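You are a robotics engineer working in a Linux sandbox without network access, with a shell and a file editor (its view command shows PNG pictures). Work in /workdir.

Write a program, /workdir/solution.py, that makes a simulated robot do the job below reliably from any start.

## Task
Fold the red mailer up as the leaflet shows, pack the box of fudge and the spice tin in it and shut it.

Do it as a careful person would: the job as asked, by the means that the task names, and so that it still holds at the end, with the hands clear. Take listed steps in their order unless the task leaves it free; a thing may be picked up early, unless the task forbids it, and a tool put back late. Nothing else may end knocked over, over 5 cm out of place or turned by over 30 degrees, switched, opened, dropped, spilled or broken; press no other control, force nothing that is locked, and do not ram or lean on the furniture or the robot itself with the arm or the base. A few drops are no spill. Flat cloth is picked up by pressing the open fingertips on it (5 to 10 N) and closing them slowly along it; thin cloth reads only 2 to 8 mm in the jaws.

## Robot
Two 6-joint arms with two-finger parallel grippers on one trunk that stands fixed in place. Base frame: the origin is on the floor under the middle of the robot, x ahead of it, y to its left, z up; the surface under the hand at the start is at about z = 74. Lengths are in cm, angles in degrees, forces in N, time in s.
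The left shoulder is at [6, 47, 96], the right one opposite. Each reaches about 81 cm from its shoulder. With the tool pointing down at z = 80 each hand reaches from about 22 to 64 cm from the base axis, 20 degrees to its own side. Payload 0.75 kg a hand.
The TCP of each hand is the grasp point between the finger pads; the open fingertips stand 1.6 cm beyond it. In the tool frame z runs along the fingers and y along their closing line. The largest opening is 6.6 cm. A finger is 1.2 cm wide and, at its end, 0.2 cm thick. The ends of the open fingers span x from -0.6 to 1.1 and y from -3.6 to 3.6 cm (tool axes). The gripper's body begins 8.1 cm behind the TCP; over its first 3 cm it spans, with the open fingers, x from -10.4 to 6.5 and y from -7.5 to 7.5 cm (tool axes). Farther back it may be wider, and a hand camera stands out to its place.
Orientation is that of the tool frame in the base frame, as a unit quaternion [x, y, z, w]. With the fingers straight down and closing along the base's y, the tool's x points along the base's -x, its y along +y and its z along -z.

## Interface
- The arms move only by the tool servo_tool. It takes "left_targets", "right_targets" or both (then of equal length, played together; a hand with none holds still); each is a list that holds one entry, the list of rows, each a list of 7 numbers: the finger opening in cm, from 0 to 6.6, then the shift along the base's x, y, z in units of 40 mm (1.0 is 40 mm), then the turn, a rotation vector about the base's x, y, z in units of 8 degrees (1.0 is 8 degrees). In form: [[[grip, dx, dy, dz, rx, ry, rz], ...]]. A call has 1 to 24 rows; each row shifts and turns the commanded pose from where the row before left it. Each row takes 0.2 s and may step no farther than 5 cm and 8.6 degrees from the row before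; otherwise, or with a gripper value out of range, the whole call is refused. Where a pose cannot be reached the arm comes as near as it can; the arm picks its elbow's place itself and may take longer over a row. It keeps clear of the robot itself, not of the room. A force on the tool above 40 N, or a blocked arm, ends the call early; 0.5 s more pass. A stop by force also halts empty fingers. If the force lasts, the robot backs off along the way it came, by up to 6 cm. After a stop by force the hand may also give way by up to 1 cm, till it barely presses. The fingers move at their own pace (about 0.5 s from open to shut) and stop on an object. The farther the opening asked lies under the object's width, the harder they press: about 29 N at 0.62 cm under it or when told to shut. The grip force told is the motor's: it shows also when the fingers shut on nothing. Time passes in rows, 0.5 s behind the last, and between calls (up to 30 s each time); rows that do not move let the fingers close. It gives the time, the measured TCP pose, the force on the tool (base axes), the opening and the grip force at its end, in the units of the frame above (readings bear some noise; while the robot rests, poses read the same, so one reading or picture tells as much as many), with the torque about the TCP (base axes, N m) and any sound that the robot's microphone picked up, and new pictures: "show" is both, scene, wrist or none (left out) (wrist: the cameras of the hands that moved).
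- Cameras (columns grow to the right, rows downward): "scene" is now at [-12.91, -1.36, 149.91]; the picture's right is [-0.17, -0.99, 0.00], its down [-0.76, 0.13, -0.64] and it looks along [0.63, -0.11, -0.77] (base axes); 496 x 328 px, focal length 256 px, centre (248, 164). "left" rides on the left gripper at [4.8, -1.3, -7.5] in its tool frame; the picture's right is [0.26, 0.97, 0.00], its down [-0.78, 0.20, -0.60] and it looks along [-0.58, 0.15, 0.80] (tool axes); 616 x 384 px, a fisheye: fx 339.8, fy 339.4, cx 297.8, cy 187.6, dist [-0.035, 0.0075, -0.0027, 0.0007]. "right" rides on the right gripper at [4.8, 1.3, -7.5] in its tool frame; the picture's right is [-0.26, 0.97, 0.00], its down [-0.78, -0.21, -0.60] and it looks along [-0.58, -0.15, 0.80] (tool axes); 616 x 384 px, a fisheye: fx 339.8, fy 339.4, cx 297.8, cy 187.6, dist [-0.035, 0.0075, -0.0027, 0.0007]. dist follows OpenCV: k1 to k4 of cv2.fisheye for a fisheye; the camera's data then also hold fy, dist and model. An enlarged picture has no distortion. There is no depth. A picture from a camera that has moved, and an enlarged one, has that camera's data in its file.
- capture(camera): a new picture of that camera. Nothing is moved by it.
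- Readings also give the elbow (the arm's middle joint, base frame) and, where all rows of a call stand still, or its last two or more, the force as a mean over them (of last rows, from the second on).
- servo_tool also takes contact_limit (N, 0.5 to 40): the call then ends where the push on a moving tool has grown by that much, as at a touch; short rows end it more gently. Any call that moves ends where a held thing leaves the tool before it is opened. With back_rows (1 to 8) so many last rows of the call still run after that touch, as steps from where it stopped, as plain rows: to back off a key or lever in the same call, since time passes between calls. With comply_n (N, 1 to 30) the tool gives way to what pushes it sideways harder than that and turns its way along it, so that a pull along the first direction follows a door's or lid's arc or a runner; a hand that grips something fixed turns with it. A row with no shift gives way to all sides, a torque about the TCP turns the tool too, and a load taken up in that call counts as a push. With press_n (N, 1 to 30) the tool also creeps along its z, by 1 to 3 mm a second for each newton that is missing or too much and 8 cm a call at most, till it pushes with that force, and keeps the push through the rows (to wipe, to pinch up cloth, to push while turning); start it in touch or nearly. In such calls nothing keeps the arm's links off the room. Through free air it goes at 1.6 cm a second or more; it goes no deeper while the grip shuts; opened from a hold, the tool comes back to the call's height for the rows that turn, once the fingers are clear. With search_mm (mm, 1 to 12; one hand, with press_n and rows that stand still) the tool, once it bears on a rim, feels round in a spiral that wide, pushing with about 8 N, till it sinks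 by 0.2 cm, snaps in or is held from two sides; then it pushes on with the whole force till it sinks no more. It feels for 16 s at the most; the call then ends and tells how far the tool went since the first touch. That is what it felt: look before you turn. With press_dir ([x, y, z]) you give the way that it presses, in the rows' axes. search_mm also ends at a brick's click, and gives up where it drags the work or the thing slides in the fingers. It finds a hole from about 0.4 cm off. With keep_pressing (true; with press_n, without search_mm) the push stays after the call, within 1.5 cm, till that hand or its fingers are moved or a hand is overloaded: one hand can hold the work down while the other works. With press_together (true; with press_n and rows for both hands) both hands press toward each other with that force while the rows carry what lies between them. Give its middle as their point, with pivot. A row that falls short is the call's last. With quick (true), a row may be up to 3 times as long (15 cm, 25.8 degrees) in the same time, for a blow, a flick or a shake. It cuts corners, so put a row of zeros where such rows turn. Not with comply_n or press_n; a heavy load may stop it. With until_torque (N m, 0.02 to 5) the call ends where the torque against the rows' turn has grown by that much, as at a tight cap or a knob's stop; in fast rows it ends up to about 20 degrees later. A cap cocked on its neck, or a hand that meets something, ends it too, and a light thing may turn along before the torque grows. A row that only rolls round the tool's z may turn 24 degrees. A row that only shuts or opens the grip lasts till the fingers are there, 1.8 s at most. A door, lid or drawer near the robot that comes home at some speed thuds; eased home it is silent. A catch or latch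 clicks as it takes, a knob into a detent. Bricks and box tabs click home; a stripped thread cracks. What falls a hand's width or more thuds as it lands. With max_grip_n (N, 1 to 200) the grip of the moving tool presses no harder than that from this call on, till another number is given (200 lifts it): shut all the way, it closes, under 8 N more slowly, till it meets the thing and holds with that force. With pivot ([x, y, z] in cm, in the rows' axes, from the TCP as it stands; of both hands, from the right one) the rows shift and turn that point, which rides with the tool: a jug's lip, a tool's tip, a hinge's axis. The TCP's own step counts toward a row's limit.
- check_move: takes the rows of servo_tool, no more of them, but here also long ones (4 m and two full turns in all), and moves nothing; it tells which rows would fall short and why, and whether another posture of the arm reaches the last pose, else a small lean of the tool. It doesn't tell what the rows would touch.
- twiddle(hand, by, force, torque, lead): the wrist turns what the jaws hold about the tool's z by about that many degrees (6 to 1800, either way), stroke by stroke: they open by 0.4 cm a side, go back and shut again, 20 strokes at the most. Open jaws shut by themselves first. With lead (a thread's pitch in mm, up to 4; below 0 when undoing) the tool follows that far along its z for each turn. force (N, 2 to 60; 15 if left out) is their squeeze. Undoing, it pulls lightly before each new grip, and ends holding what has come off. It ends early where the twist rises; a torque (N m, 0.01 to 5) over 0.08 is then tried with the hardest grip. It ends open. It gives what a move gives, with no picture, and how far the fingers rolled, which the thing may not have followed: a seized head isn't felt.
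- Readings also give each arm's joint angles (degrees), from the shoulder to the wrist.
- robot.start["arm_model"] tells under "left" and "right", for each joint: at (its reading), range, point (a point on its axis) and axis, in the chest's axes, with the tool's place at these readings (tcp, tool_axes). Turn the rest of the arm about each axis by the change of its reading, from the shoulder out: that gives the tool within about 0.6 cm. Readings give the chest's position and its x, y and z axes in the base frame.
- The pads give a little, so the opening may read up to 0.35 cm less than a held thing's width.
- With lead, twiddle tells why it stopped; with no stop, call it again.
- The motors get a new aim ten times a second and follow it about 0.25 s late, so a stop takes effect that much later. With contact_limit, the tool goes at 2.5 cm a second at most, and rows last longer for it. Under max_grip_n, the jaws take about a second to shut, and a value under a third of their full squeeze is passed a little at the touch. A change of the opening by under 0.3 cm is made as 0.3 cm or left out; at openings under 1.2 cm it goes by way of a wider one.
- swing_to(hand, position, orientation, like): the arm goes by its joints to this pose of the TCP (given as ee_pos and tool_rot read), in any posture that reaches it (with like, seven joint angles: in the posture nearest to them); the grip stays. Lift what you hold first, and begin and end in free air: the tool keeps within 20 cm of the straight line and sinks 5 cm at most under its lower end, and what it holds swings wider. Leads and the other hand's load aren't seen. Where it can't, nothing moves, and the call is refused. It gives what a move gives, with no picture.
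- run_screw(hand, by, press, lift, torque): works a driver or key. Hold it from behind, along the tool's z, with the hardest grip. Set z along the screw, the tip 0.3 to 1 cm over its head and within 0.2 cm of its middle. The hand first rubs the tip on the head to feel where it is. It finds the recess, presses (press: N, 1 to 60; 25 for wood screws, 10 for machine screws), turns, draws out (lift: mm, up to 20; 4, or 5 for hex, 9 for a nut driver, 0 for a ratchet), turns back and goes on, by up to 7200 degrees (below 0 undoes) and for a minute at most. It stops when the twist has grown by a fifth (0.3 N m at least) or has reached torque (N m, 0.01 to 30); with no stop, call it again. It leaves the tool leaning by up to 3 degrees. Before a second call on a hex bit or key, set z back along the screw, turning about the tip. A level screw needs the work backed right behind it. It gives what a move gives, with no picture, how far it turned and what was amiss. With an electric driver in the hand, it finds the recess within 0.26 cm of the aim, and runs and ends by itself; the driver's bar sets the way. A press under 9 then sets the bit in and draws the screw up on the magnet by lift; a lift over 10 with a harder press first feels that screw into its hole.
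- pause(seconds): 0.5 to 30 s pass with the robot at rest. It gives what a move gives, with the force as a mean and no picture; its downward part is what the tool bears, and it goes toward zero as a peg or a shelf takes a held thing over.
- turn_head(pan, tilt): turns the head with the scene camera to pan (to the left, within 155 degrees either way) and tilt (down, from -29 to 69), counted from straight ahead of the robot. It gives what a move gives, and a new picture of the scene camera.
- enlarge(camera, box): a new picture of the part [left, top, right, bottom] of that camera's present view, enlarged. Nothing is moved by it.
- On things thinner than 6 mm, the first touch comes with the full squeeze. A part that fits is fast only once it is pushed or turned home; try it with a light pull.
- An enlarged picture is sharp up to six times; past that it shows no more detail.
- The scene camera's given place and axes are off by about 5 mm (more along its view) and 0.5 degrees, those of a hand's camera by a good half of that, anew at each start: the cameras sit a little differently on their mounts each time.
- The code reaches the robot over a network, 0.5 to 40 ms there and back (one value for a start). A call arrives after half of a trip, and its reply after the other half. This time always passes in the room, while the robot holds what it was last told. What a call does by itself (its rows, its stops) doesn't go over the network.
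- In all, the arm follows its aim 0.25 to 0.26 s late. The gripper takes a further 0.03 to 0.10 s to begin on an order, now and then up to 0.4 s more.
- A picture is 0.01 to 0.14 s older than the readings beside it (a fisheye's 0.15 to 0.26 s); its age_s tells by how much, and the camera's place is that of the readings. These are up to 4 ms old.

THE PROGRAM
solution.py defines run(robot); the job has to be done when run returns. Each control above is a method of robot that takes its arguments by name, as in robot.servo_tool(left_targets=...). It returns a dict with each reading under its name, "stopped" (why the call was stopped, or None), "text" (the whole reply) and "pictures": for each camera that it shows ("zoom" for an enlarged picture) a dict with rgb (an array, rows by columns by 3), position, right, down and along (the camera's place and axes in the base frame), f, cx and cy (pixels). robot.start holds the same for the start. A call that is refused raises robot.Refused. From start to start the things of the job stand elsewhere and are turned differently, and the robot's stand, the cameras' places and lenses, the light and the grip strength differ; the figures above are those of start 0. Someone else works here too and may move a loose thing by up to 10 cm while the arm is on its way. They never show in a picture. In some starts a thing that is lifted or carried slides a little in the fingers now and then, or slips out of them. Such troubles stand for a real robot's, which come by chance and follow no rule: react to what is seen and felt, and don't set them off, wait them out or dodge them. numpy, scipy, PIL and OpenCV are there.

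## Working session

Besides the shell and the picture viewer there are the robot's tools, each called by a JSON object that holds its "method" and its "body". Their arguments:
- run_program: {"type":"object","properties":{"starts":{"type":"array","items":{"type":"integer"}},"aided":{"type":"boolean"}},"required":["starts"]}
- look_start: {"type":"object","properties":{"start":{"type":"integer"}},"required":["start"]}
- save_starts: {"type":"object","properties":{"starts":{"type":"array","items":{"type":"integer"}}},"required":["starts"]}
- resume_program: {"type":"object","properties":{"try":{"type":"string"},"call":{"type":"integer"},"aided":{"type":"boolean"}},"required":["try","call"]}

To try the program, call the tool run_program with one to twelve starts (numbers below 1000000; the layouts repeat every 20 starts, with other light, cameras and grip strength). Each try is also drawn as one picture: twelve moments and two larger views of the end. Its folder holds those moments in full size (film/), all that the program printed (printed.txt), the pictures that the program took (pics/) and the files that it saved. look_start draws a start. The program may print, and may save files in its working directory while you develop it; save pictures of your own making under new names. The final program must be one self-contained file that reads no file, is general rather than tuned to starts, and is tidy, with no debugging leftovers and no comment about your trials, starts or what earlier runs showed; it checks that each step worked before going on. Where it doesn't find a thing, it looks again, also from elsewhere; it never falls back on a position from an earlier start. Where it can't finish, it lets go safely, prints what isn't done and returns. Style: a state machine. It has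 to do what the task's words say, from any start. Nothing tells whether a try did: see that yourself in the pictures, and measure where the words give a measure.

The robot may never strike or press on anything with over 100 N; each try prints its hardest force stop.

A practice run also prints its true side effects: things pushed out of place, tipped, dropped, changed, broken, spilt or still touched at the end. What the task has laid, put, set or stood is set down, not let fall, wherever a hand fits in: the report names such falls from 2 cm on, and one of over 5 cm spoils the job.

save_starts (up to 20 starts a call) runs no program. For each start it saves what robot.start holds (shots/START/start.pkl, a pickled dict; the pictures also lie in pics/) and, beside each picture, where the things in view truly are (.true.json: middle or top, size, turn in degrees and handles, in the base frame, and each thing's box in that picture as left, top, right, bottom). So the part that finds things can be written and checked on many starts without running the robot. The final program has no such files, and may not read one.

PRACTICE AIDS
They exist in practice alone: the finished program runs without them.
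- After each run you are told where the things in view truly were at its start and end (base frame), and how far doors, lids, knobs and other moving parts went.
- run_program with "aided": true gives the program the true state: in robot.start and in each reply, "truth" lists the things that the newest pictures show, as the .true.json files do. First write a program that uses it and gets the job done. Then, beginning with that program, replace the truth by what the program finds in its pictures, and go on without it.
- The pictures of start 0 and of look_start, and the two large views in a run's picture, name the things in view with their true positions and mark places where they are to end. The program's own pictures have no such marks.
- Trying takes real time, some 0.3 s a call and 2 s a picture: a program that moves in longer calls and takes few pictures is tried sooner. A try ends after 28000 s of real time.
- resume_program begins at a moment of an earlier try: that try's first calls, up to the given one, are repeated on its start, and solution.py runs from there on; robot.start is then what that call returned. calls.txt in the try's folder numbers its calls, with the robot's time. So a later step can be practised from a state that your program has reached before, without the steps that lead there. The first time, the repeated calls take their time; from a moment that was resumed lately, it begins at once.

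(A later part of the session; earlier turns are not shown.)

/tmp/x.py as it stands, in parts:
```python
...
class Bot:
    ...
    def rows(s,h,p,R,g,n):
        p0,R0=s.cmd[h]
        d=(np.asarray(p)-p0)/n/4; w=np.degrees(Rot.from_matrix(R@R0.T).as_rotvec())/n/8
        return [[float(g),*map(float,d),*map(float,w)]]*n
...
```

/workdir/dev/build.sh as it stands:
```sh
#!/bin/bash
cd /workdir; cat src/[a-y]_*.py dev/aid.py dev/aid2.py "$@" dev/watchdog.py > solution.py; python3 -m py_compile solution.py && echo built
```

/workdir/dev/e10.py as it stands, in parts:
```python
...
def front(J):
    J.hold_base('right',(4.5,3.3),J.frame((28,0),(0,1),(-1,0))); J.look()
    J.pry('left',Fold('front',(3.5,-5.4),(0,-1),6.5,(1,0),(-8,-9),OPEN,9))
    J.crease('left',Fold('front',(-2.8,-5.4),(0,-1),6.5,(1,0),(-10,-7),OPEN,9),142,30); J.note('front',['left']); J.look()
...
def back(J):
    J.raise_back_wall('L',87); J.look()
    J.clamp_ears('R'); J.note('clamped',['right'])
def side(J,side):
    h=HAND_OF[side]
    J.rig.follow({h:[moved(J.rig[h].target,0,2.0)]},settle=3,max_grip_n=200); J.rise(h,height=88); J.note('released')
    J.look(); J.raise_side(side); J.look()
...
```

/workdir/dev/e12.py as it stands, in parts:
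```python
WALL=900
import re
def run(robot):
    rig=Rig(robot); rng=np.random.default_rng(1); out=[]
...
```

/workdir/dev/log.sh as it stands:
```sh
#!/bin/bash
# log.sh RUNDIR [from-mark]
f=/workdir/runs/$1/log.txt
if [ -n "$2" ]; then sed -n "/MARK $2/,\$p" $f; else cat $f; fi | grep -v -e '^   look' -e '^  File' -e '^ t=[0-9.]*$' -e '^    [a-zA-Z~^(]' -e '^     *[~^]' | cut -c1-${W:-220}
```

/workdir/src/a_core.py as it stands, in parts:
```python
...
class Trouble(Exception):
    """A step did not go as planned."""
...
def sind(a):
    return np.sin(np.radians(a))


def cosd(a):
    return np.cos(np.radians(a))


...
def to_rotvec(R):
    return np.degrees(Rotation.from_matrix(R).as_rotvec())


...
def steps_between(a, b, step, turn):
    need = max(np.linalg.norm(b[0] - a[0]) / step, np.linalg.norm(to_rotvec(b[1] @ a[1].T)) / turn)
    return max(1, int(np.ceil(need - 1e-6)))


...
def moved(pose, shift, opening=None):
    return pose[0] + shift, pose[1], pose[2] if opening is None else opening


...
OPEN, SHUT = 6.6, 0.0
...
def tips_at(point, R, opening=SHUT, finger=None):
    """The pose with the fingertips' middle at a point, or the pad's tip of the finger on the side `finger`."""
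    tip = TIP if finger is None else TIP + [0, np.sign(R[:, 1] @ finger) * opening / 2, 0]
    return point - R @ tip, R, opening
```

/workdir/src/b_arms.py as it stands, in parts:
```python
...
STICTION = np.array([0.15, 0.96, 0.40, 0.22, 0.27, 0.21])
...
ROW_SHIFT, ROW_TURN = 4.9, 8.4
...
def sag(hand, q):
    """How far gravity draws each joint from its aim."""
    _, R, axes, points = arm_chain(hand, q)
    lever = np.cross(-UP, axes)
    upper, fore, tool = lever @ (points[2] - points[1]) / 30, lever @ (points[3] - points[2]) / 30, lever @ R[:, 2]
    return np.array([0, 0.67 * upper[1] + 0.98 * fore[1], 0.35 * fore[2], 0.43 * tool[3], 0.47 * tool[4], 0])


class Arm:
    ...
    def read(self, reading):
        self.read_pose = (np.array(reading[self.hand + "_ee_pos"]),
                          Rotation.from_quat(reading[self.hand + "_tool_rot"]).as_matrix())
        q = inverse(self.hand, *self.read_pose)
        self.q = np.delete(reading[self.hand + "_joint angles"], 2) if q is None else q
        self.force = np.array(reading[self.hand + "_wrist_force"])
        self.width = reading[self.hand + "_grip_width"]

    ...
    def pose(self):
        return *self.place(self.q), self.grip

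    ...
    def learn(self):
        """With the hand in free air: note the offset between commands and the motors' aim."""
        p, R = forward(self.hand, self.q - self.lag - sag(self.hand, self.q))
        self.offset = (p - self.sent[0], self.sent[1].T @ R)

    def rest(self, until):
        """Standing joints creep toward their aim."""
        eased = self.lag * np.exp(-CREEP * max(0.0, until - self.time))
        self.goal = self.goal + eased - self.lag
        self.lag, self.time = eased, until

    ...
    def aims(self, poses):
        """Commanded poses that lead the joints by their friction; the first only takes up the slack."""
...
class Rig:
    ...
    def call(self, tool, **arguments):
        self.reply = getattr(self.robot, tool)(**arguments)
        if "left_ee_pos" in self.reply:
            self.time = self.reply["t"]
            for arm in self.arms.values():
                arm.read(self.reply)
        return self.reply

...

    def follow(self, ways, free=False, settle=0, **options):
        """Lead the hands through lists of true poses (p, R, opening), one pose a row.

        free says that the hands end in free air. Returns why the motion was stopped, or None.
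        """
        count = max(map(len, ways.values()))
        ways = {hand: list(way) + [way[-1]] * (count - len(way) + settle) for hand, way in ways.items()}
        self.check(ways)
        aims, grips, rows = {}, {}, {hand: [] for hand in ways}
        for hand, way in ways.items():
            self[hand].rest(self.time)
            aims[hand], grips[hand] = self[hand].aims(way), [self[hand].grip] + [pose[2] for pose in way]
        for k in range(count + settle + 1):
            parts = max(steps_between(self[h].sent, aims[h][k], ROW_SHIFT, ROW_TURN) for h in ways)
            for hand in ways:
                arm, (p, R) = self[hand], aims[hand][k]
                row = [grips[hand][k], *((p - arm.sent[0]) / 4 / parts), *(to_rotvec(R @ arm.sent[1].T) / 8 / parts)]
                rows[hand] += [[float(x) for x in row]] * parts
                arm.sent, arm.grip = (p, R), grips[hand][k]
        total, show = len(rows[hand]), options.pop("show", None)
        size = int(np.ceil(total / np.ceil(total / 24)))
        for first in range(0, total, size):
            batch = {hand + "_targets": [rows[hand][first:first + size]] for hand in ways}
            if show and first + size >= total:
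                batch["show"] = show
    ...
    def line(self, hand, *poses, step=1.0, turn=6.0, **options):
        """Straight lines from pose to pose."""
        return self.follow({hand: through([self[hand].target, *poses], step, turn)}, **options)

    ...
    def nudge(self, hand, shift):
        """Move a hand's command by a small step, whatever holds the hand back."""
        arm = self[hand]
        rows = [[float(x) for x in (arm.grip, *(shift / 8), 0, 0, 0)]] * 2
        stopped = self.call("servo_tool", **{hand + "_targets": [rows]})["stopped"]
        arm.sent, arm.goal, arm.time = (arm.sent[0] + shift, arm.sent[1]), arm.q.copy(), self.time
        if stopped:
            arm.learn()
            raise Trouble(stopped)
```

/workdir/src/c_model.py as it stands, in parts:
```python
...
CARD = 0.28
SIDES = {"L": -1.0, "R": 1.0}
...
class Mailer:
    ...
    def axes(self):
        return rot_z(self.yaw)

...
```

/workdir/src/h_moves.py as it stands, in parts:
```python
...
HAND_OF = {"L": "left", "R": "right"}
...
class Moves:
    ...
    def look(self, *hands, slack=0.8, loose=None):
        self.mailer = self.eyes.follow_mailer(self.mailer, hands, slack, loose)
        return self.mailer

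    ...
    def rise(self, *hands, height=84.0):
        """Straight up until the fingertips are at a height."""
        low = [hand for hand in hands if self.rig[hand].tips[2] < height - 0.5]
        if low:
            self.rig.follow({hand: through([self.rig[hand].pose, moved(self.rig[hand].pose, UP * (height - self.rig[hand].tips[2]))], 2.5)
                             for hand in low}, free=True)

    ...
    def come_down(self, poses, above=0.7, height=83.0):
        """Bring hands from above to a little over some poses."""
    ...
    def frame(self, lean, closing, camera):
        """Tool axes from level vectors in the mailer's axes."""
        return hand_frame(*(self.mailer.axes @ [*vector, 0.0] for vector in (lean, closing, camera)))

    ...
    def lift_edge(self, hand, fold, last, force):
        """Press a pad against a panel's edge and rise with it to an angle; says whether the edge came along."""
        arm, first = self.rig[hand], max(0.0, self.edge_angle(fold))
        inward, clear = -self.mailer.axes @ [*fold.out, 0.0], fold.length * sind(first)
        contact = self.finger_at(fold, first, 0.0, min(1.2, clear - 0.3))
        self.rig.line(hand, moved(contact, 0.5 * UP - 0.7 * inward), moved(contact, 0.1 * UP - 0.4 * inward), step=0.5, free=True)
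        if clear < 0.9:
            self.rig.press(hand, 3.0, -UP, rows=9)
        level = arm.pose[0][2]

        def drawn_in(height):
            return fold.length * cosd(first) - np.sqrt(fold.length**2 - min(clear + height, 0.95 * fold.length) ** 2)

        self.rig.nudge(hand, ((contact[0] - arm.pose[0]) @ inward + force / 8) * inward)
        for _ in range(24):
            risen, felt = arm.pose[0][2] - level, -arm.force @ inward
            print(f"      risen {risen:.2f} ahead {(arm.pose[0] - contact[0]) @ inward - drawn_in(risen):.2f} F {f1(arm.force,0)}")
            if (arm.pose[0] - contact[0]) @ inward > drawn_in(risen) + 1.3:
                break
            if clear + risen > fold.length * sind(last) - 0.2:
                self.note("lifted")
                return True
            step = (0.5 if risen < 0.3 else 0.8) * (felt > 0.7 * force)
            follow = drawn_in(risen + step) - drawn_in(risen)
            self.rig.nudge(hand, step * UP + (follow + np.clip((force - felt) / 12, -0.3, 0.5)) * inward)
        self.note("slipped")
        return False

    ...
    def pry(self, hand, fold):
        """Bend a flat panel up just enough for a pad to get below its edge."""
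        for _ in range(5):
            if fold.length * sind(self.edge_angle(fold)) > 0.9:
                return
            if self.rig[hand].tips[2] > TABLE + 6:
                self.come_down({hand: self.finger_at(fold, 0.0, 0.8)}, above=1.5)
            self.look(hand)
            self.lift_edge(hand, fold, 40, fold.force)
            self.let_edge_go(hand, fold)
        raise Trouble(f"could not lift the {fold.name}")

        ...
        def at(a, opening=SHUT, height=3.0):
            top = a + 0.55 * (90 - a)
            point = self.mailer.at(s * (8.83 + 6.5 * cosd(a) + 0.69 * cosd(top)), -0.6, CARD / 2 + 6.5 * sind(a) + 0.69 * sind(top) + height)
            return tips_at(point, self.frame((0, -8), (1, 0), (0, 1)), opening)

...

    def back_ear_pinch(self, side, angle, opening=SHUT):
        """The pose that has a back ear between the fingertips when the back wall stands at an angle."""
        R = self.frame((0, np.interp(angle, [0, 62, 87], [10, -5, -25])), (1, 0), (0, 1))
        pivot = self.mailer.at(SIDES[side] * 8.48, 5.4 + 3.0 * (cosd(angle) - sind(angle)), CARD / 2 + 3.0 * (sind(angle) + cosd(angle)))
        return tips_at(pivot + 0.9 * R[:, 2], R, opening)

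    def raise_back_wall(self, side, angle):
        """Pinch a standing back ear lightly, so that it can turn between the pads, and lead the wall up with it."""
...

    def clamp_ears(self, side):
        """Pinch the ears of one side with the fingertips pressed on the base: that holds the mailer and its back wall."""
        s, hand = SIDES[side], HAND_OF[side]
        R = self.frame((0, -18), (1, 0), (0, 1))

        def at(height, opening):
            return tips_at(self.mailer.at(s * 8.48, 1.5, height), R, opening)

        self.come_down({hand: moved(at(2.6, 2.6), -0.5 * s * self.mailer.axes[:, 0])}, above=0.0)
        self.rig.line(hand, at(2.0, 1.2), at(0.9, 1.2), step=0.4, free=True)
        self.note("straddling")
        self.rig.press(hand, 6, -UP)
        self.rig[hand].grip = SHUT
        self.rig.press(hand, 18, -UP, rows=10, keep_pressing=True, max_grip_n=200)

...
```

{"method": "run_program", "body": {"starts": [13,20], "aided": true}}

```text
start 13: the program ran to its end; ended at 494 s after 401 calls; force stops 0; side effects: gift mailer back is still touched; gift mailer right back ear is still touched; gift mailer left side is still touched; gift mailer left inner is still touched; picture: runs/027_start13/film.png
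truly, at the start (base frame, cm): red mailer middle [33.2, 8.8, 74.1], turned -50.0 degrees; box of fudge middle [48.3, -19.3, 74.9], turned 10.0 degrees; red mailer inside top [33.5, 9.1, 74.3], turned -50.0 degrees; spice tin middle [59.1, -10.1, 74.9], turned -24.0 degrees; red mailer left back ear middle [32.8, 22.6, 74.1], turned to 0.0 degrees (shut 90.0, open 0.0); red mailer back wall middle [39.9, 14.4, 74.1], turned to -0.0 degrees (shut 90.0, open 0.0); red mailer left lid wing middle [40.0, 27.5, 74.1], turned to 0.0 degrees (shut 90.0, open 0.0); red mailer lid middle [46.4, 19.8, 74.1], turned to -0.0 degrees (shut 90.0, open 0.0); red mailer left outer wall middle [25.5, 18.2, 74.1], turned to -0.0 degrees (shut 90.0, open 0.0); red mailer right front ear middle [33.5, -5.0, 74.1], turned to -0.0 degrees (shut 90.0, open 0.0); red mailer left wall top middle [23.2, 20.9, 74.1], turned to 0.0 degrees (shut 90.0, open 0.0); red mailer tuck flap middle [52.6, 24.9, 74.1], turned to -0.0 degrees (shut 90.0, open 0.0); red mailer left inner wall middle [20.9, 23.6, 74.1], turned to 0.0 degrees (shut 90.0, open 0.0); red mailer right back ear middle [46.7, 5.9, 74.1], turned to 0.0 degrees (shut 90.0, open 0.0); red mailer right wall top middle [43.2, -3.2, 74.1], turned to 0.0 degrees (shut 90.0, open 0.0); red mailer right inner wall middle [45.4, -6.0, 74.1], turned to 0.0 degrees (shut 90.0, open 0.0)
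truly, at the end (base frame, cm): red mailer middle [33.5, 6.9, 74.2], turned -91.0 degrees; box of fudge middle [48.3, -19.3, 74.9], turned 10.0 degrees; red mailer inside top [33.9, 6.9, 74.3], turned -91.0 degrees; spice tin middle [59.6, -10.6, 74.9], turned -22.0 degrees; red mailer left inner wall middle [33.6, 14.3, 78.2], turned to 127.3 degrees (shut 90.0, open 0.0); red mailer left outer wall middle [33.7, 15.7, 77.4], turned to 90.3 degrees (shut 90.0, open 0.0); red mailer left wall top middle [33.7, 15.5, 80.9], turned to 34.6 degrees (shut 90.0, open 0.0); red mailer left front ear middle [30.2, 15.4, 77.5], turned to 89.9 degrees (shut 90.0, open 0.0); red mailer right back ear middle [41.6, -1.8, 76.9], turned to 89.7 degrees (shut 90.0, open 0.0); red mailer right outer wall middle [33.3, -5.2, 74.2], turned to 0.2 degrees (shut 90.0, open 0.0); red mailer right front ear middle [29.9, -1.1, 77.5], turned to 102.0 degrees (shut 90.0, open 0.0); red mailer left back ear middle [41.9, 15.1, 76.9], turned to 91.8 degrees (shut 90.0, open 0.0); red mailer right wall top middle [33.2, -8.8, 74.2], turned to -0.0 degrees (shut 90.0, open 0.0); red mailer back wall middle [42.1, 6.7, 74.5], turned to 6.7 degrees (shut 90.0, open 0.0); red mailer front wall middle [27.7, 7.0, 77.3], turned to 82.8 degrees (shut 90.0, open 0.0); red mailer right lid wing middle [50.4, -3.5, 75.5], turned to 0.0 degrees (shut 90.0, open 0.0)
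truly, parts that move: red mailer left back ear turns from 90 (shut) to 0 (open) degrees: 0 at the start, 0 to 168.7 on the way, 91.8 at the end; red mailer back wall turns from 90 (shut) to 0 (open) degrees: -0 at the start, -0 to 17.4 on the way, 6.7 at the end; red mailer left lid wing turns from 90 (shut) to 0 (open) degrees: 0 at the start, 0 to 0.3 on the way, 0.3 at the end; red mailer lid turns from 90 (shut) to 0 (open) degrees: -0 at the start, -0.3 to 0.1 on the way, -0.3 at the end; red mailer left outer wall turns from 90 (shut) to 0 (open) degrees: -0 at the start, -0.1 to 91.3 on the way, 90.3 at the end; red mailer right front ear turns from 90 (shut) to 0 (open) degrees: -0 at the start, -12.6 to 172 on the way, 102 at the end; red mailer left wall top turns from 90 (shut) to 0 (open) degrees: 0 at the start, -4.5 to 34.6 on the way, 34.6 at the end; red mailer tuck flap turns from 90 (shut) to 0 (open) degrees: -0 at the start, -0 to -0 on the way, 0 at the end

start 20: the program ran to its end; ended at 137 s after 115 calls; force stops 0; side effects: gift mailer is still touched; picture: runs/027_start20/film.png
truly, at the start (base frame, cm): red mailer middle [37.1, 13.8, 74.1], turned -60.0 degrees; box of fudge middle [46.4, -17.6, 74.9], turned 20.0 degrees; red mailer inside top [37.4, 14.0, 74.3], turned -60.0 degrees; spice tin middle [61.3, -19.2, 74.9], turned -130.0 degrees; red mailer front wall middle [29.6, 9.5, 74.1], turned to 0.0 degrees (shut 90.0, open 0.0); red mailer left front ear middle [24.3, 19.0, 74.1], turned to -0.0 degrees (shut 90.0, open 0.0); red mailer left outer wall middle [31.0, 24.3, 74.1], turned to -0.0 degrees (shut 90.0, open 0.0); red mailer left wall top middle [29.3, 27.4, 74.1], turned to 0.0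 degrees (shut 90.0, open 0.0); red mailer back wall middle [44.6, 18.1, 74.1], turned to -0.0 degrees (shut 90.0, open 0.0); red mailer left back ear middle [39.0, 27.4, 74.1], turned to 0.0 degrees (shut 90.0, open 0.0); red mailer left inner wall middle [27.5, 30.4, 74.1], turned to 0.0 degrees (shut 90.0, open 0.0); red mailer right front ear middle [35.1, 0.1, 74.1], turned to -0.0 degrees (shut 90.0, open 0.0); red mailer right outer wall middle [43.1, 3.3, 74.1], turned to -0.0 degrees (shut 90.0, open 0.0); red mailer right back ear middle [49.9, 8.6, 74.1], turned to 0.0 degrees (shut 90.0, open 0.0); red mailer right wall top middle [44.9, 0.2, 74.1], turned to 0.0 degrees (shut 90.0, open 0.0); red mailer lid middle [51.9, 22.3, 74.1], turned to -0.0 degrees (shut 90.0, open 0.0)
truly, at the end (base frame, cm): red mailer middle [37.2, 6.9, 74.1], turned -92.0 degrees; box of fudge middle [55.7, -13.7, 74.9], turned 18.0 degrees; red mailer inside top [37.6, 6.9, 74.3], turned -92.0 degrees; spice tin middle [61.3, -19.2, 74.9], turned -130.0 degrees; red mailer front wall middle [28.6, 7.2, 74.2], turned to -0.0 degrees (shut 90.0, open 0.0); red mailer right back ear middle [45.3, -4.2, 74.2], turned to 0.0 degrees (shut 90.0, open 0.0); red mailer back wall middle [45.9, 6.6, 74.1], turned to 0.0 degrees (shut 90.0, open 0.0); red mailer right outer wall middle [36.8, -5.2, 74.2], turned to 0.0 degrees (shut 90.0, open 0.0); red mailer right front ear middle [28.3, -3.7, 74.2], turned to 0.0 degrees (shut 90.0, open 0.0); red mailer right wall top middle [36.7, -8.7, 74.2], turned to -0.0 degrees (shut 90.0, open 0.0); red mailer right lid wing middle [54.0, -3.7, 74.2], turned to 0.0 degrees (shut 90.0, open 0.0); red mailer left front ear middle [29.0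, 18.1, 74.2], turned to 0.0 degrees (shut 90.0, open 0.0); red mailer right inner wall middle [36.6, -12.3, 74.2], turned to 0.0 degrees (shut 90.0, open 0.0); red mailer lid middle [54.3, 6.4, 74.2], turned to 0.0 degrees (shut 90.0, open 0.0); red mailer left back ear middle [46.1, 17.5, 74.2], turned to 0.0 degrees (shut 90.0, open 0.0); red mailer left outer wall middle [37.6, 19.0, 74.2], turned to 0.0 degrees (shut 90.0, open 0.0)
truly, parts that move: red mailer front wall turns from 90 (shut) to 0 (open) degrees: 0 at the start, 0 to 11.8 on the way, -0 at the end; red mailer left front ear turns from 90 (shut) to 0 (open) degrees: -0 at the start, -0 to -0 on the way, 0 at the end; red mailer left outer wall turns from 90 (shut) to 0 (open) degrees: -0 at the start, -0 to 0.1 on the way, 0 at the end; red mailer left wall top turns from 90 (shut) to 0 (open) degrees: 0 at the start, -0.1 to 0 on the way, -0 at the end; red mailer back wall turns from 90 (shut) to 0 (open) degrees: -0 at the start, -0 to -0 on the way, 0 at the end; red mailer left back ear turns from 90 (shut) to 0 (open) degrees: 0 at the start, 0 to 0 on the way, 0 at the end; red mailer left inner wall turns from 90 (shut) to 0 (open) degrees: 0 at the start, 0 to 0.2 on the way, 0 at the end; red mailer right front ear turns from 90 (shut) to 0 (open) degrees: -0 at the start, -0 to -0 on the way, 0 at the end
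```

```bash
cd /workdir; W=200 dev/log.sh 027_start20 placed; W=230 dev/log.sh 027_start13 placed | grep -v "^      risen"
```

```text
#### MARK placed t 66.4 call 40
      risen -0.04 ahead 0.28 F (-6 4 2)
      risen -0.01 ahead 0.47 F (-6 2 -0)
      risen 0.04 ahead 0.55 F (-8 4 1)
      risen 0.10 ahead 0.62 F (-7 1 -1)
      risen 0.14 ahead 0.68 F (-7 0 -2)
      risen 0.35 ahead 0.69 F (-7 1 -3)
      risen 0.56 ahead 0.77 F (-8 -2 -4)
      risen 1.27 ahead 0.79 F (-7 -2 -4)
      risen 2.50 ahead 2.15 F (-0 0 -2)
slipped t=88.5 | l (30.51 2.53 3.39) e(0.00 0.00 0.00) F(-0 0 -2) g6.56 | r (40.87 1.82 0.49) e(0.45 0.14 -0.02) F(0 -2 24) g0.00 || M=(36.7, 6.7, 74.1, -89.0, 0)
let go t=90.5 | l (26.27 2.65 3.22) e(0.00 0.00 0.00) F(2 -5 -1) g6.56
      risen 0.05 ahead 0.41 F (-7 6 2)
      risen 0.09 ahead 0.41 F (-6 3 0)
      risen 0.11 ahead 0.45 F (-9 5 1)
      risen 0.17 ahead 0.43 F (-8 2 0)
      risen 0.22 ahead 0.44 F (-8 0 -1)
      risen 0.35 ahead 0.51 F (-7 0 -2)
      risen 0.56 ahead 0.60 F (-7 -1 -3)
      risen 1.20 ahead 0.65 F (-8 1 -3)
      risen 2.49 ahead 1.85 F (0 1 -2)
slipped t=103.1 | l (30.75 2.87 3.22) e(0.00 0.00 0.00) F(0 1 -2) g6.56 || M=(37.0, 6.8, 74.1, -90.0, 0)
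let go t=104.8 | l (26.71 3.00 3.12) e(0.00 0.00 0.00) F(2 -4 -1) g6.56
      risen 0.13 ahead 0.45 F (-7 4 2)
      risen 0.18 ahead 0.50 F (-6 2 -1)
      risen 0.22 ahead 0.53 F (-7 0 -0)
      risen 0.26 ahead 0.53 F (-9 2 -2)
      risen 0.32 ahead 0.54 F (-7 0 -2)
      risen 1.05 ahead 1.79 F (-1 0 -3)
slipped t=114.7 | l (30.45 3.15 1.73) e(0.00 0.00 0.00) F(-1 0 -3) g6.56 || M=(37.0, 6.8, 74.1, -91.0, 0) | front 1.0
let go t=116.4 | l (26.97 3.45 1.71) e(0.00 0.00 0.00) F(2 -3 -1) g6.56
      risen 0.04 ahead 0.46 F (-7 6 4)
      risen 0.08 ahead 0.49 F (-7 2 0)
      risen 0.20 ahead 0.51 F (-8 2 0)
      risen 0.27 ahead 0.53 F (-6 -0 -3)
      risen 0.30 ahead 0.55 F (-8 1 -1)
      risen 0.43 ahead 0.64 F (-7 0 -2)
      risen 0.87 ahead 0.67 F (-9 -1 -4)
      risen 2.14 ahead 1.82 F (0 -0 -2)
slipped t=127.7 | l (30.83 3.26 2.85) e(0.00 0.00 0.00) F(0 -0 -2) g6.56 | r (41.04 1.81 0.49) e(0.60 0.12 -0.03) F(1 -1 23) g0.00 || M=(37.2, 6.9, 74.1, -92.0, 0) | front -0.0
let go t=129.4 | l (27.09 3.50 2.83) e(0.00 0.00 0.00) F(1 -2 -2) g6.56
      risen 0.30 ahead 0.90 F (-3 4 3)
      risen 0.32 ahead 1.53 F (-3 4 1)
slipped t=135.4 | l (30.29 2.90 1.03) e(0.00 0.00 0.00) F(-3 4 1) g6.56
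let go t=137.0 | l (27.24 3.28 1.03) e(0.00 0.00 0.00) F(2 -4 -2) g6.56
Traceback (most recent call last):
<run_path>.Trouble: could not lift the front
#### MARK placed t 61.9 call 37
slipped t=83.5 | l (29.48 2.52 1.43) e(0.00 0.00 0.00) F(0 1 -3) g6.56 | r (40.54 1.98 0.49) e(0.41 0.14 -0.02) F(-2 -3 26) g0.00 || M=(37.5, 5.8, 74.1, -89.0, 0) | front 0.7
let go t=85.3 | l (26.22 2.53 1.23) e(0.00 0.00 0.00) F(2 -5 -2) g6.56
slipped t=95.1 | l (29.76 2.85 1.49) e(0.00 0.00 0.00) F(1 1 -2) g6.56 || M=(37.6, 5.9, 74.1, -89.0, 0)
let go t=96.6 | l (26.78 2.97 1.30) e(0.00 0.00 0.00) F(1 -4 -3) g6.56
slipped t=107.3 | l (30.43 2.91 1.67) e(0.00 0.00 0.00) F(-1 0 -1) g6.56 | r (40.69 2.00 0.49) e(0.54 0.15 -0.01) F(2 -1 24) g0.00 || M=(37.8, 6.0, 74.1, -90.0, 0)
let go t=109.1 | l (26.83 3.08 1.38) e(0.00 0.00 0.00) F(2 -4 -2) g6.56
slipped t=123.5 | l (31.85 3.02 4.88) e(0.00 0.00 0.00) F(-1 1 -1) g6.56 || M=(38.0, 6.1, 74.1, -92.0, 0) | front 9.1
let go t=125.7 | l (27.03 3.22 4.67) e(0.00 0.00 0.00) F(1 -4 -2) g6.56
lifted t=139.5 | l (31.41 9.58 4.83) e(0.00 0.00 0.00) F(-6 2 -1) g6.60 || M=(38.1, 6.1, 74.1, -92.0, 0) | front 51.4
led t=143.7 | l (39.15 8.83 4.19) e(-0.26 -0.33 0.35) F(-6 4 6) g6.60 | front 137.9 | front ear L -5.7 | front ear R -5.7
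held t=174.3 | l (39.36 8.79 4.00) e(-0.05 -0.37 0.16) F(-5 3 6) g6.60 | r (40.81 1.95 0.52) e(0.66 0.10 0.01) F(2 -1 22) g0.00 | front 141.1 | front ear L -12.6 | front ear R -12.6
front t=177.4 | l (32.87 9.14 10.02) e(0.00 0.00 0.00) F(-1 1 -2) g6.56 | front 84.0 | front ear L -0.9 | front ear R -0.9
#### MARK front t 178.6 call 129
{'L': (-1, 15), 'R': (-1, 15)}
wall held t=184.5 | l (32.09 12.28 3.15) e(0.00 0.11 -0.00) F(-5 5 7) g0.19 | front 86.1
sweep t=191.7 | l (32.34 12.25 3.15) e(0.24 0.08 0.00) F(0 1 4) g0.19 | r (30.87 -5.28 3.06) e(-0.14 -0.11 -0.04) F(-4 -4 2) g5.04 || M=(38.7, 6.3, 74.2, -90.0, 0) | front 84.8 | front ear R 36.8
sweep t=194.3 | r (32.21 -0.83 3.13) e(0.05 -0.21 -0.05) F(-1 -5 1) g5.06 || M=(38.7, 6.2, 74.2, -91.0, 0) | front ear R 130.5
sweep t=195.7 | r (32.04 0.75 3.22) e(0.19 -0.14 0.07) F(-2 -4 1) g2.02 || M=(38.5, 6.0, 74.2, -93.0, 0) | front ear R 167.8
pinched t=197.4 | r (32.19 0.79 3.27) e(0.25 -0.11 0.11) F(-2 -4 1) g0.66 || M=(38.4, 5.9, 74.2, -93.0, 0) | front ear R 172.0
sweep t=205.7 | l (32.21 18.29 3.21) e(-0.05 -0.01 0.11) F(-3 3 2) g4.94 || M=(38.4, 6.0, 74.2, -94.0, 0) | front ear L 48.8
sweep t=208.3 | l (33.13 13.85 3.33) e(0.18 0.18 0.15) F(-2 3 1) g4.97 | front ear L 122.2
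sweep t=209.7 | l (32.82 12.28 3.37) e(0.33 0.10 0.23) F(-2 3 1) g2.00 | r (32.16 0.92 3.27) e(0.23 0.03 0.12) F(-1 -2 3) g0.64 || M=(38.2, 6.2, 74.2, -92.0, 0) | front ear L 155.4
pinched t=211.4 | l (32.66 12.25 3.29) e(0.07 0.06 0.15) F(-3 5 2) g0.64 || M=(38.4, 6.0, 74.1, -94.0, 0) | front ear L 172.0
front ear R t=214.4 | l (32.75 12.08 3.33) e(0.16 -0.09 0.18) F(-1 0 2) g0.62 | r (33.90 0.85 9.50) e(0.00 0.00 0.00) F(0 0 -2) g6.60 || M=(38.5, 5.8, 74.2, -95.0, 0) | front ear R 103.4
front ear L t=217.3 | l (34.71 12.16 9.82) e(0.00 0.00 0.00) F(-1 0 -2) g6.60 | r (33.98 0.88 9.77) e(0.07 0.03 0.27) F(0 1 -1) g6.60 || M=(38.2, 5.4, 74.2, -93.0, 0) | front 81.1 | front ear L 99.4
#### MARK front ears t 218.4 call 166
lifted t=252.9 | l (40.82 8.88 0.42) e(0.15 -0.06 -0.04) F(0 2 24) g0.00 | r (44.54 -5.35 3.91) e(0.00 0.00 0.00) F(-1 -6 0) g3.28 || M=(38.3, 5.3, 74.1, -93.0, 0) | back ear R 41.2 | front 84.5 | front ear L 101.6
let go t=254.5 | r (44.06 -8.37 3.54) e(0.00 0.00 0.00) F(4 3 -2) g3.20 | back ear R 15.9
lifted t=265.1 | r (44.57 -4.17 3.14) e(0.00 0.00 0.00) F(-3 -3 -0) g3.22 | back ear R 55.0
led t=270.3 | r (44.79 1.92 1.37) e(0.05 -0.02 0.16) F(-5 -6 3) g3.22 | back ear R 172.0
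held t=273.9
back ear R t=277.4 | r (44.35 -2.81 9.99) e(0.00 0.00 0.00) F(-1 -0 -2) g3.20 | back ear R 99.8
#### MARK ear R t 278.6 call 215
lifted t=320.6 | l (44.87 16.78 3.76) e(0.00 0.00 0.00) F(0 7 1) g3.28 | r (38.62 2.90 0.52) e(0.09 0.07 -0.00) F(-4 -5 23) g0.00 || M=(37.9, 6.1, 74.1, -92.0, 0) | back ear L 40.7 | front 83.4 | front ear L 98.7
let go t=322.2 | l (44.80 19.74 3.41) e(0.00 0.00 0.00) F(4 -2 -1) g3.20 | back ear L 15.6
slipped t=333.6 | l (44.80 15.16 2.81) e(0.00 0.00 0.00) F(-2 1 -2) g3.22 | back ear L 59.8
let go t=335.6 | l (44.93 19.72 2.47) e(0.00 0.00 0.00) F(3 -2 -1) g3.20 | back ear L 27.7
lifted t=342.9 | l (45.23 15.08 3.32) e(0.00 0.00 0.00) F(-4 2 0) g3.22 || M=(37.9, 6.2, 74.1, -93.0, 0) | back ear L 63.7
led t=348.1 | l (44.83 9.49 1.32) e(0.17 0.01 0.11) F(-3 4 2) g3.22 | back ear L 168.5
held t=351.7 | l (44.87 9.37 1.32) e(0.21 -0.11 0.11) F(0 1 2) g3.22
back ear L t=355.2 | l (44.87 14.25 9.94) e(0.00 0.00 0.00) F(0 0 -2) g3.20 | back ear L 97.8
#### MARK ear L t 356.4 call 278
ear pinched t=367.2 | l (45.91 14.66 2.12) e(-0.03 0.05 -0.14) F(1 -2 0) g0.19 | back ear L 90.0
back wall t=369.9 | l (44.63 15.30 2.57) e(0.48 0.60 -0.77) F(8 -2 -6) g0.24 | r (38.40 3.23 0.52) e(-0.13 0.39 -0.01) F(-4 -1 23) g0.00 || M=(37.5, 6.4, 74.1, -89.0, 0) | back 8.3
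back wall t=372.6 | l (43.16 15.85 2.94) e(1.21 1.06 -0.36) F(12 1 -4) g0.30 | r (38.12 3.42 0.53) e(-0.40 0.57 0.01) F(-6 -3 24) g0.00 || M=(37.0, 6.5, 74.1, -86.0, 0) | back 17.4
back wall t=377.1 | l (40.85 14.81 2.55) e(0.20 -0.02 0.08) F(3 -2 1) g0.23 | r (37.17 2.40 12.98) e(-0.10 0.12 0.21) F(-1 0 -3) g0.00 || M=(33.1, 6.3, 74.1, -92.0, 0) | back 9.1 | front ear R 102.0
straddling t=382.4 | r (37.99 -2.08 0.83) e(0.00 0.00 0.00) F(0 0 1) g1.24 || M=(33.0, 6.3, 74.2, -92.0, 0)
clamped t=386.7 | l (40.83 15.06 2.51) e(0.18 0.23 0.04) F(2 2 -1) g0.24 | r (38.23 -2.02 0.59) e(0.00 0.00 0.00) F(-7 -8 18) g0.19 || M=(33.1, 6.6, 74.2, -91.0, 0) | back 8.0 | back ear L 91.5 | back ear R 90.6
#### MARK back t 387.8 call 300
released t=391.1 | l (40.72 15.14 13.79) e(0.00 0.00 0.00) F(-0 0 -1) g2.04 || M=(33.2, 6.7, 74.2, -92.0, 0) | back ear L 90.7
slipped t=405.6 | l (32.60 25.75 1.24) e(0.00 0.00 0.00) F(-0 1 -3) g4.64 | r (38.43 -1.81 0.58) e(0.19 0.19 -0.01) F(-5 -6 19) g0.19 || M=(33.2, 6.7, 74.2, -91.0, 0) | back ear R 89.9
let go t=407.2 | l (32.65 28.58 1.54) e(0.00 0.00 0.00) F(2 -2 -2) g4.64
lifted t=421.5 | l (32.45 25.28 4.59) e(0.00 0.00 0.00) F(-3 8 1) g4.73 || M=(33.2, 6.7, 74.2, -90.0, 0) | back 7.3 | inner L 26.6 | top L 14.4
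let go t=423.3 | l (32.48 28.61 4.79) e(0.00 0.00 0.00) F(3 -2 -2) g4.64 || M=(33.3, 6.7, 74.2, -91.0, 0) | inner L 7.6 | top L -0.9
lifted t=438.7 | l (32.59 24.68 4.24) e(0.00 0.00 0.00) F(-1 4 -1) g4.68 | r (38.57 -1.77 0.56) e(0.32 0.23 -0.03) F(-3 -6 19) g0.19 || M=(33.3, 6.7, 74.2, -90.0, 0) | inner L 34.1 | top L 14.3
let go t=440.7 | l (32.56 28.68 4.40) e(0.00 0.00 0.00) F(3 -1 -2) g4.64 || M=(33.3, 6.8, 74.2, -91.0, 0) | inner L 12.8 | top L 0.3
lifted t=453.9 | l (32.94 24.29 4.45) e(0.00 0.00 0.00) F(1 4 -1) g4.67 | inner L 34.8 | outer L 4.7 | top L 12.9
led t=456.1 | l (32.74 20.98 6.15) e(0.11 0.15 0.05) F(-2 4 1) g4.67 | inner L 61.0 | outer L 10.5 | top L 14.2
inner wall pinched t=458.5 | l (32.78 22.85 4.31) e(0.39 0.04 0.64) F(0 2 8) g0.20 || M=(33.3, 6.8, 74.2, -90.0, 0) | inner L 91.9 | outer L -0.0 | top L 0.0
drawn t=460.7 | l (32.52 22.51 6.57) e(0.17 0.45 -0.02) F(2 4 -3) g0.19 || M=(33.2, 6.7, 74.2, -90.0, 0) | inner L 69.7 | outer L 16.6 | top L 5.4
drawn t=462.6 | l (32.54 20.44 9.30) e(0.22 0.73 0.11) F(-4 10 5) g0.25 | inner L 49.5 | outer L 42.9 | top L 4.5
drawn t=464.6 | l (32.61 15.94 11.49) e(0.29 -0.25 1.17) F(-4 5 16) g0.22 || M=(33.3, 6.7, 74.1, -90.0, 0) | inner L 8.1 | outer L 88.2 | top L -4.5
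side raised t=477.0 | l (32.43 19.72 14.28) e(0.00 0.00 0.00) F(0 -2 -2) g5.09 | r (38.68 -1.71 0.57) e(0.43 0.29 -0.03) F(-1 -2 19) g0.20 || M=(33.4, 6.8, 74.2, -90.0, 0) | inner L 30.2 | outer L 50.4 | top L 2.0
#### MARK side L t 478.1 call 388
behind the side wall t=482.9 | l (31.15 27.02 8.60) e(0.00 0.00 0.00) F(-2 2 1) g6.59 || M=(33.5, 6.8, 74.2, -91.0, 0)
upright t=485.9 | l (32.02 16.61 10.34) e(0.06 -0.02 0.08) F(-2 2 1) g6.58 || M=(33.5, 6.9, 74.2, -91.0, 0) | inner L 40.0 | outer L 86.2 | top L 3.4
over t=487.1 | l (32.24 15.61 9.77) e(0.08 -0.01 0.14) F(-2 3 1) g6.59 | inner L 47.8 | outer L 88.0 | top L 4.7
over t=489.3 | l (32.56 13.80 6.33) e(0.03 -0.04 0.12) F(-0 1 2) g6.60 | inner L 81.2 | outer L 91.2 | top L 10.2
down t=492.0 | l (32.64 13.91 3.77) e(0.20 -0.06 0.30) F(0 1 2) g4.55 | back ear L 91.8 | front 82.7 | front ear L 94.5 | inner L 121.2 | outer L 89.3 | top L 8.1
   [servo_tool t=494.4 rows=7] l tips=[32.7  15.01 76.87] F=[ 1.1 -1.9  0.6] g=2.11 
      >> stopped in row 7 (left hand): the held thing left the tool; the commanded pose is now the measured one
Traceback (most recent call last):
<run_path>.Trouble: stopped in row 7 (left hand): the held thing left the tool; the commanded pose is now the measured one
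```

View /workdir/runs/027_start13/film.png

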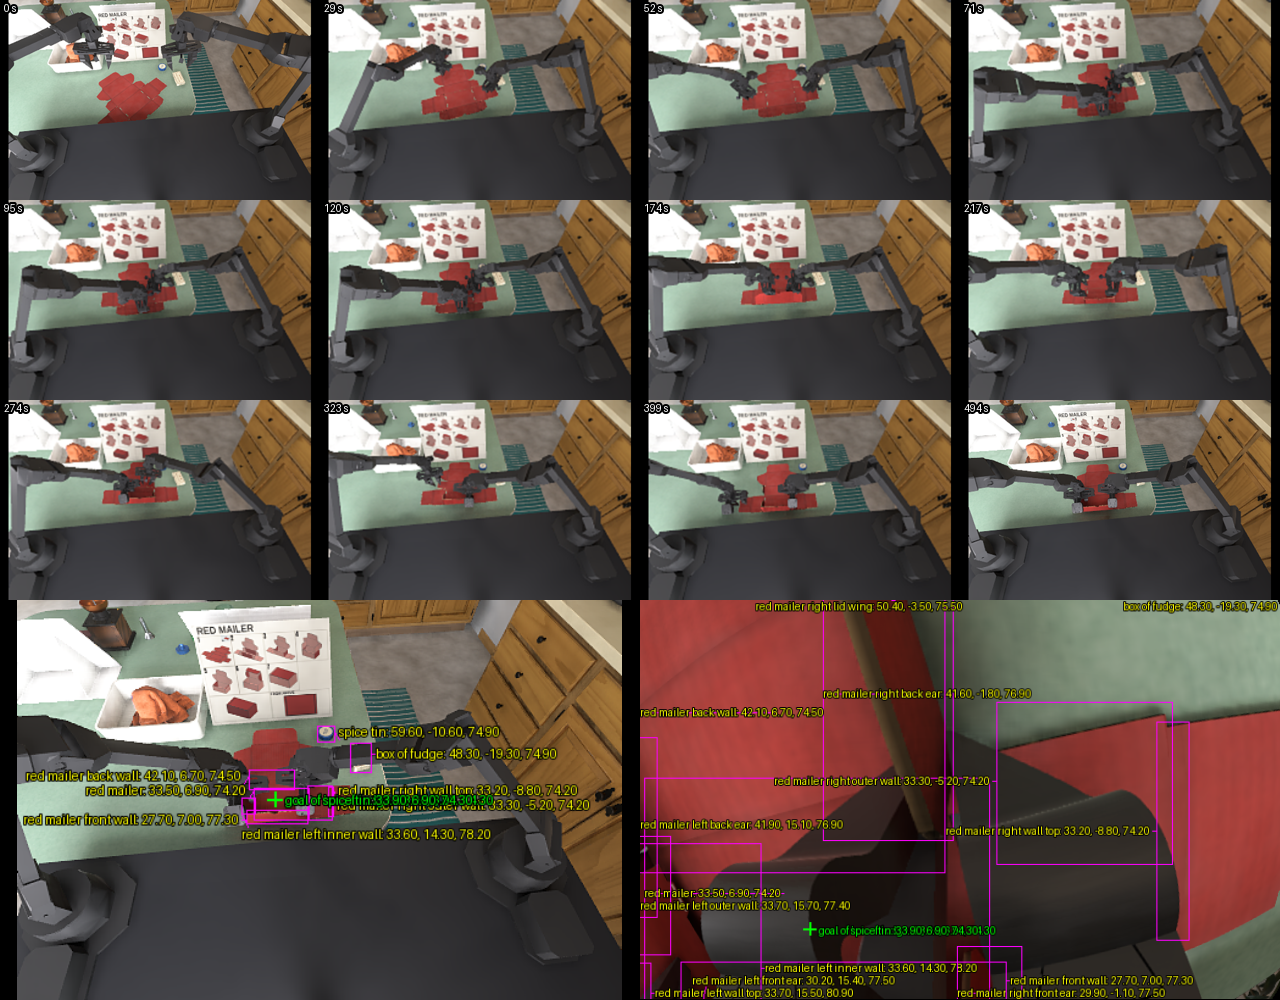

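```bash
cd /workdir; python3 - <<'E'
s=open('src/h_moves.py').read()
i=s.index('    def back_ear_pinch'); j=s.index('    def clamp_ears(')
s=s[:i]+'''    def back_ear_pinch(self, side, angle, lean, opening=SHUT):
        """The pose that has a back ear between the pads when the back wall stands at an angle."""
        point = self.mailer.at(SIDES[side] * 8.48, 5.4 + 3.5 * cosd(angle) - 2.2 * sind(angle), CARD / 2 + 3.5 * sind(angle) + 2.2 * cosd(angle))
        return tips_at(point, self.frame((0, lean), (1, 0), (0, 1)), opening)

    def pinch_back_ear(self, side, angle, lean):
        hand, inward = HAND_OF[side], -SIDES[side] * self.mailer.axes[:, 0]
        self.come_down({hand: moved(self.back_ear_pinch(side, angle, lean, 3.2), 0.6 * inward)}, above=0.0, height=86.0)
        self.rig.line(hand, self.back_ear_pinch(side, angle, lean), step=0.2, settle=3)
        self.note("ear pinched")

    def turn_back_wall(self, side, first, last, lean):
        """Turn the back wall up by a pinched ear; the table keeps the base from turning along."""
        self.rig.follow({HAND_OF[side]: [self.back_ear_pinch(side, a, lean + first - a) for a in np.linspace(first, last, 14)[1:]]}, settle=1)
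        self.note("back wall")

    def let_go(self, hand, opening=2.4, height=88.0):
        self.rig.follow({hand: [moved(self.rig[hand].target, 0, opening)]}, settle=3)
        self.rise(hand, height=height)

'''+s[j:]
s=s.replace("""            if (arm.pose[0] - contact[0]) @ inward > drawn_in(risen) + 1.3:""","""            if (arm.pose[0] - contact[0]) @ inward > drawn_in(risen) + 1.5 + min(1.2, clear):""")
s=s.replace("step = (0.5 if risen < 0.3 else 0.8) * (felt > 0.7 * force)","step = (0.5 if risen < 1.5 else 0.8) * (felt > 0.8 * force - 1)")
s=s.replace("self.lift_edge(hand, fold, 40, fold.force)","self.lift_edge(hand, fold, 48 if fold.name.startswith('inner') else 38, fold.force)")
s=s.replace("4.6, 8)","4.6, 10)")
open('src/h_moves.py','w').write(s)

s=open('src/b_arms.py').read()
old=s[s.index("        aims, grips, rows = {}"):s.index("        for hand in ways:\n            arm = self[hand]\n            arm.time")]
new='''        aims, grips, rows, steps = {}, {}, {hand: [] for hand in ways}, []
        for hand, way in ways.items():
            self[hand].rest(self.time)
            aims[hand], grips[hand] = self[hand].aims(way), [self[hand].grip] + [pose[2] for pose in way]
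        for k in range(count + settle + 1):
            parts = max(steps_between(self[h].sent, aims[h][k], ROW_SHIFT, ROW_TURN) for h in ways)
            steps += [k] * parts
            for hand in ways:
                arm, (p, R) = self[hand], aims[hand][k]
                row = [grips[hand][k], *((p - arm.sent[0]) / 4 / parts), *(to_rotvec(R @ arm.sent[1].T) / 8 / parts)]
                rows[hand] += [[float(x) for x in row]] * parts
                arm.sent, arm.grip = (p, R), grips[hand][k]
        size, show = int(np.ceil(len(steps) / np.ceil(len(steps) / 24))), options.pop("show", None)
        for first in range(0, len(steps), size):
            batch = {hand + "_targets": [rows[hand][first:first + size]] for hand in ways}
            if show and first + size >= len(steps):
                batch["show"] = show
            reply = self.call("servo_tool", **batch, **options)
            stopped = reply["stopped"] or ("a move fell short" if "out of reach" in reply["text"] else None)
            if stopped:
                row = re.search(r"row (\\d+)", stopped)
                done = steps[min(first + (int(row[1]) - 1 if row else 0), len(steps) - 1)]
                for hand in ways:
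                    self[hand].halt(grips[hand][done])
                if "held thing" in stopped and not carrying:
                    done = min(max(1, done - 1), count + settle - 1)
                    return self.follow({hand: way[done:] for hand, way in ways.items()}, free, **options) if done else None
                if "contact_limit" not in options:
                    raise Trouble(stopped)
                break
'''
s=s.replace(old,new).replace("def follow(self, ways, free=False, settle=0, **options):","def follow(self, ways, free=False, settle=0, carrying=False, **options):")
s=s.replace('''    def rest(self, until):''','''    def halt(self, grip):
        """After a stop, the motors aim at where the arm stands."""
        self.goal, self.grip = self.q.copy(), grip
        self.lag = np.clip(-sag(self.hand, self.q), -STICTION, STICTION)
        self.learn()

    def rest(self, until):''')
s=s.replace("""        if stopped:
            arm.learn()
            raise Trouble(stopped)""","""        if stopped:
            arm.halt(arm.grip)
            raise Trouble(stopped)""")
open('src/b_arms.py','w').write(s)
s=open('src/a_core.py').read()
s="import re\n"+s
open('src/a_core.py','w').write(s)
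s=open('dev/e10.py').read()
s=s.replace("(-8,-9),OPEN,9)","(-8,-9),OPEN,12.5)").replace("3.2,7)","3.2,8)")
s=s.replace("""    J.raise_back_wall('L',87); J.look()
""","""    J.rise('left',height=90); J.rise('right'); J.look(); J.pinch_back_ear('R',0,-2); J.turn_back_wall('R',0,40,-2); J.look()
    J.pinch_back_ear('L',40,18); J.let_go('right'); J.note('handed'); J.turn_back_wall('L',40,88,18); J.look()
""")
s=s.replace("J.rig.follow({h:[moved(J.rig[h].target,0,2.0)]},settle=3,max_grip_n=200); J.rise(h,height=88); J.note","J.let_go(h); J.note")
open('dev/e10.py','w').write(s)
E
dev/build.sh dev/e10.py; python3 dev/fake.py 0 x | grep -A8 "back ear L t" | cut -c1-250
```

```text
built
back ear L t 176.8 calls 67 gap 1.1 plat 4.6 (37 32 84 12 56 31) (61 50 73 -12 41 -113) 
ear pinched t 184.9 calls 72 gap 3.0 plat 4.6 (37 27 80 11 65 33) (49 62 40 -2 76 -131) {'r:back ear R': -0.2}
back wall t 188.4 calls 73 gap 7.1 plat 7.3 (37 27 80 11 65 33) (63 46 81 -56 46 -79) {'r:back ear R': -0.2, 'r:front': -0.6, 'r:front ear R': -0.4}
ear pinched t 198.4 calls 77 gap 5.4 plat 7.3 (37 51 61 11 82 -146) (63 46 81 -56 46 -79) {'l:back ear L': -0.2}
handed t 201.4 calls 79 gap 5.5 plat 7.3 (37 51 61 11 82 -146) (63 36 79 -48 53 -92) {'r:front': -0.6, 'r:back ear R': -0.2, 'r:front ear R': -0.4}
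back wall t 204.9 calls 80 gap 4.5 plat 5.0 (55 31 108 -49 33 -85) (63 36 79 -48 53 -92) {'l:back ear L': -0.2}
straddling t 209.8 calls 83 gap 1.5 plat 5.0 (55 31 108 -49 33 -85) (60 47 77 -21 49 -107) {'r:lid': -0.6, 'r:flap': -0.1, 'r:wing R': -0.5, 'r:back ear R': 0.4, 'r:front ear R': 0.4}
clamped t 214.0 calls 85 gap 2.0 plat 5.0 (55 31 108 -49 33 -85) (60 48 77 -21 48 -107) {'r:back ear R': -0.2, 'r:front ear R': -0.2}
released t 217.2 calls 87 gap 2.0 plat 5.0 (55 18 104 -35 45 -102) (60 48 77 -21 48 -107) {'l:back ear L': -0.2}
```

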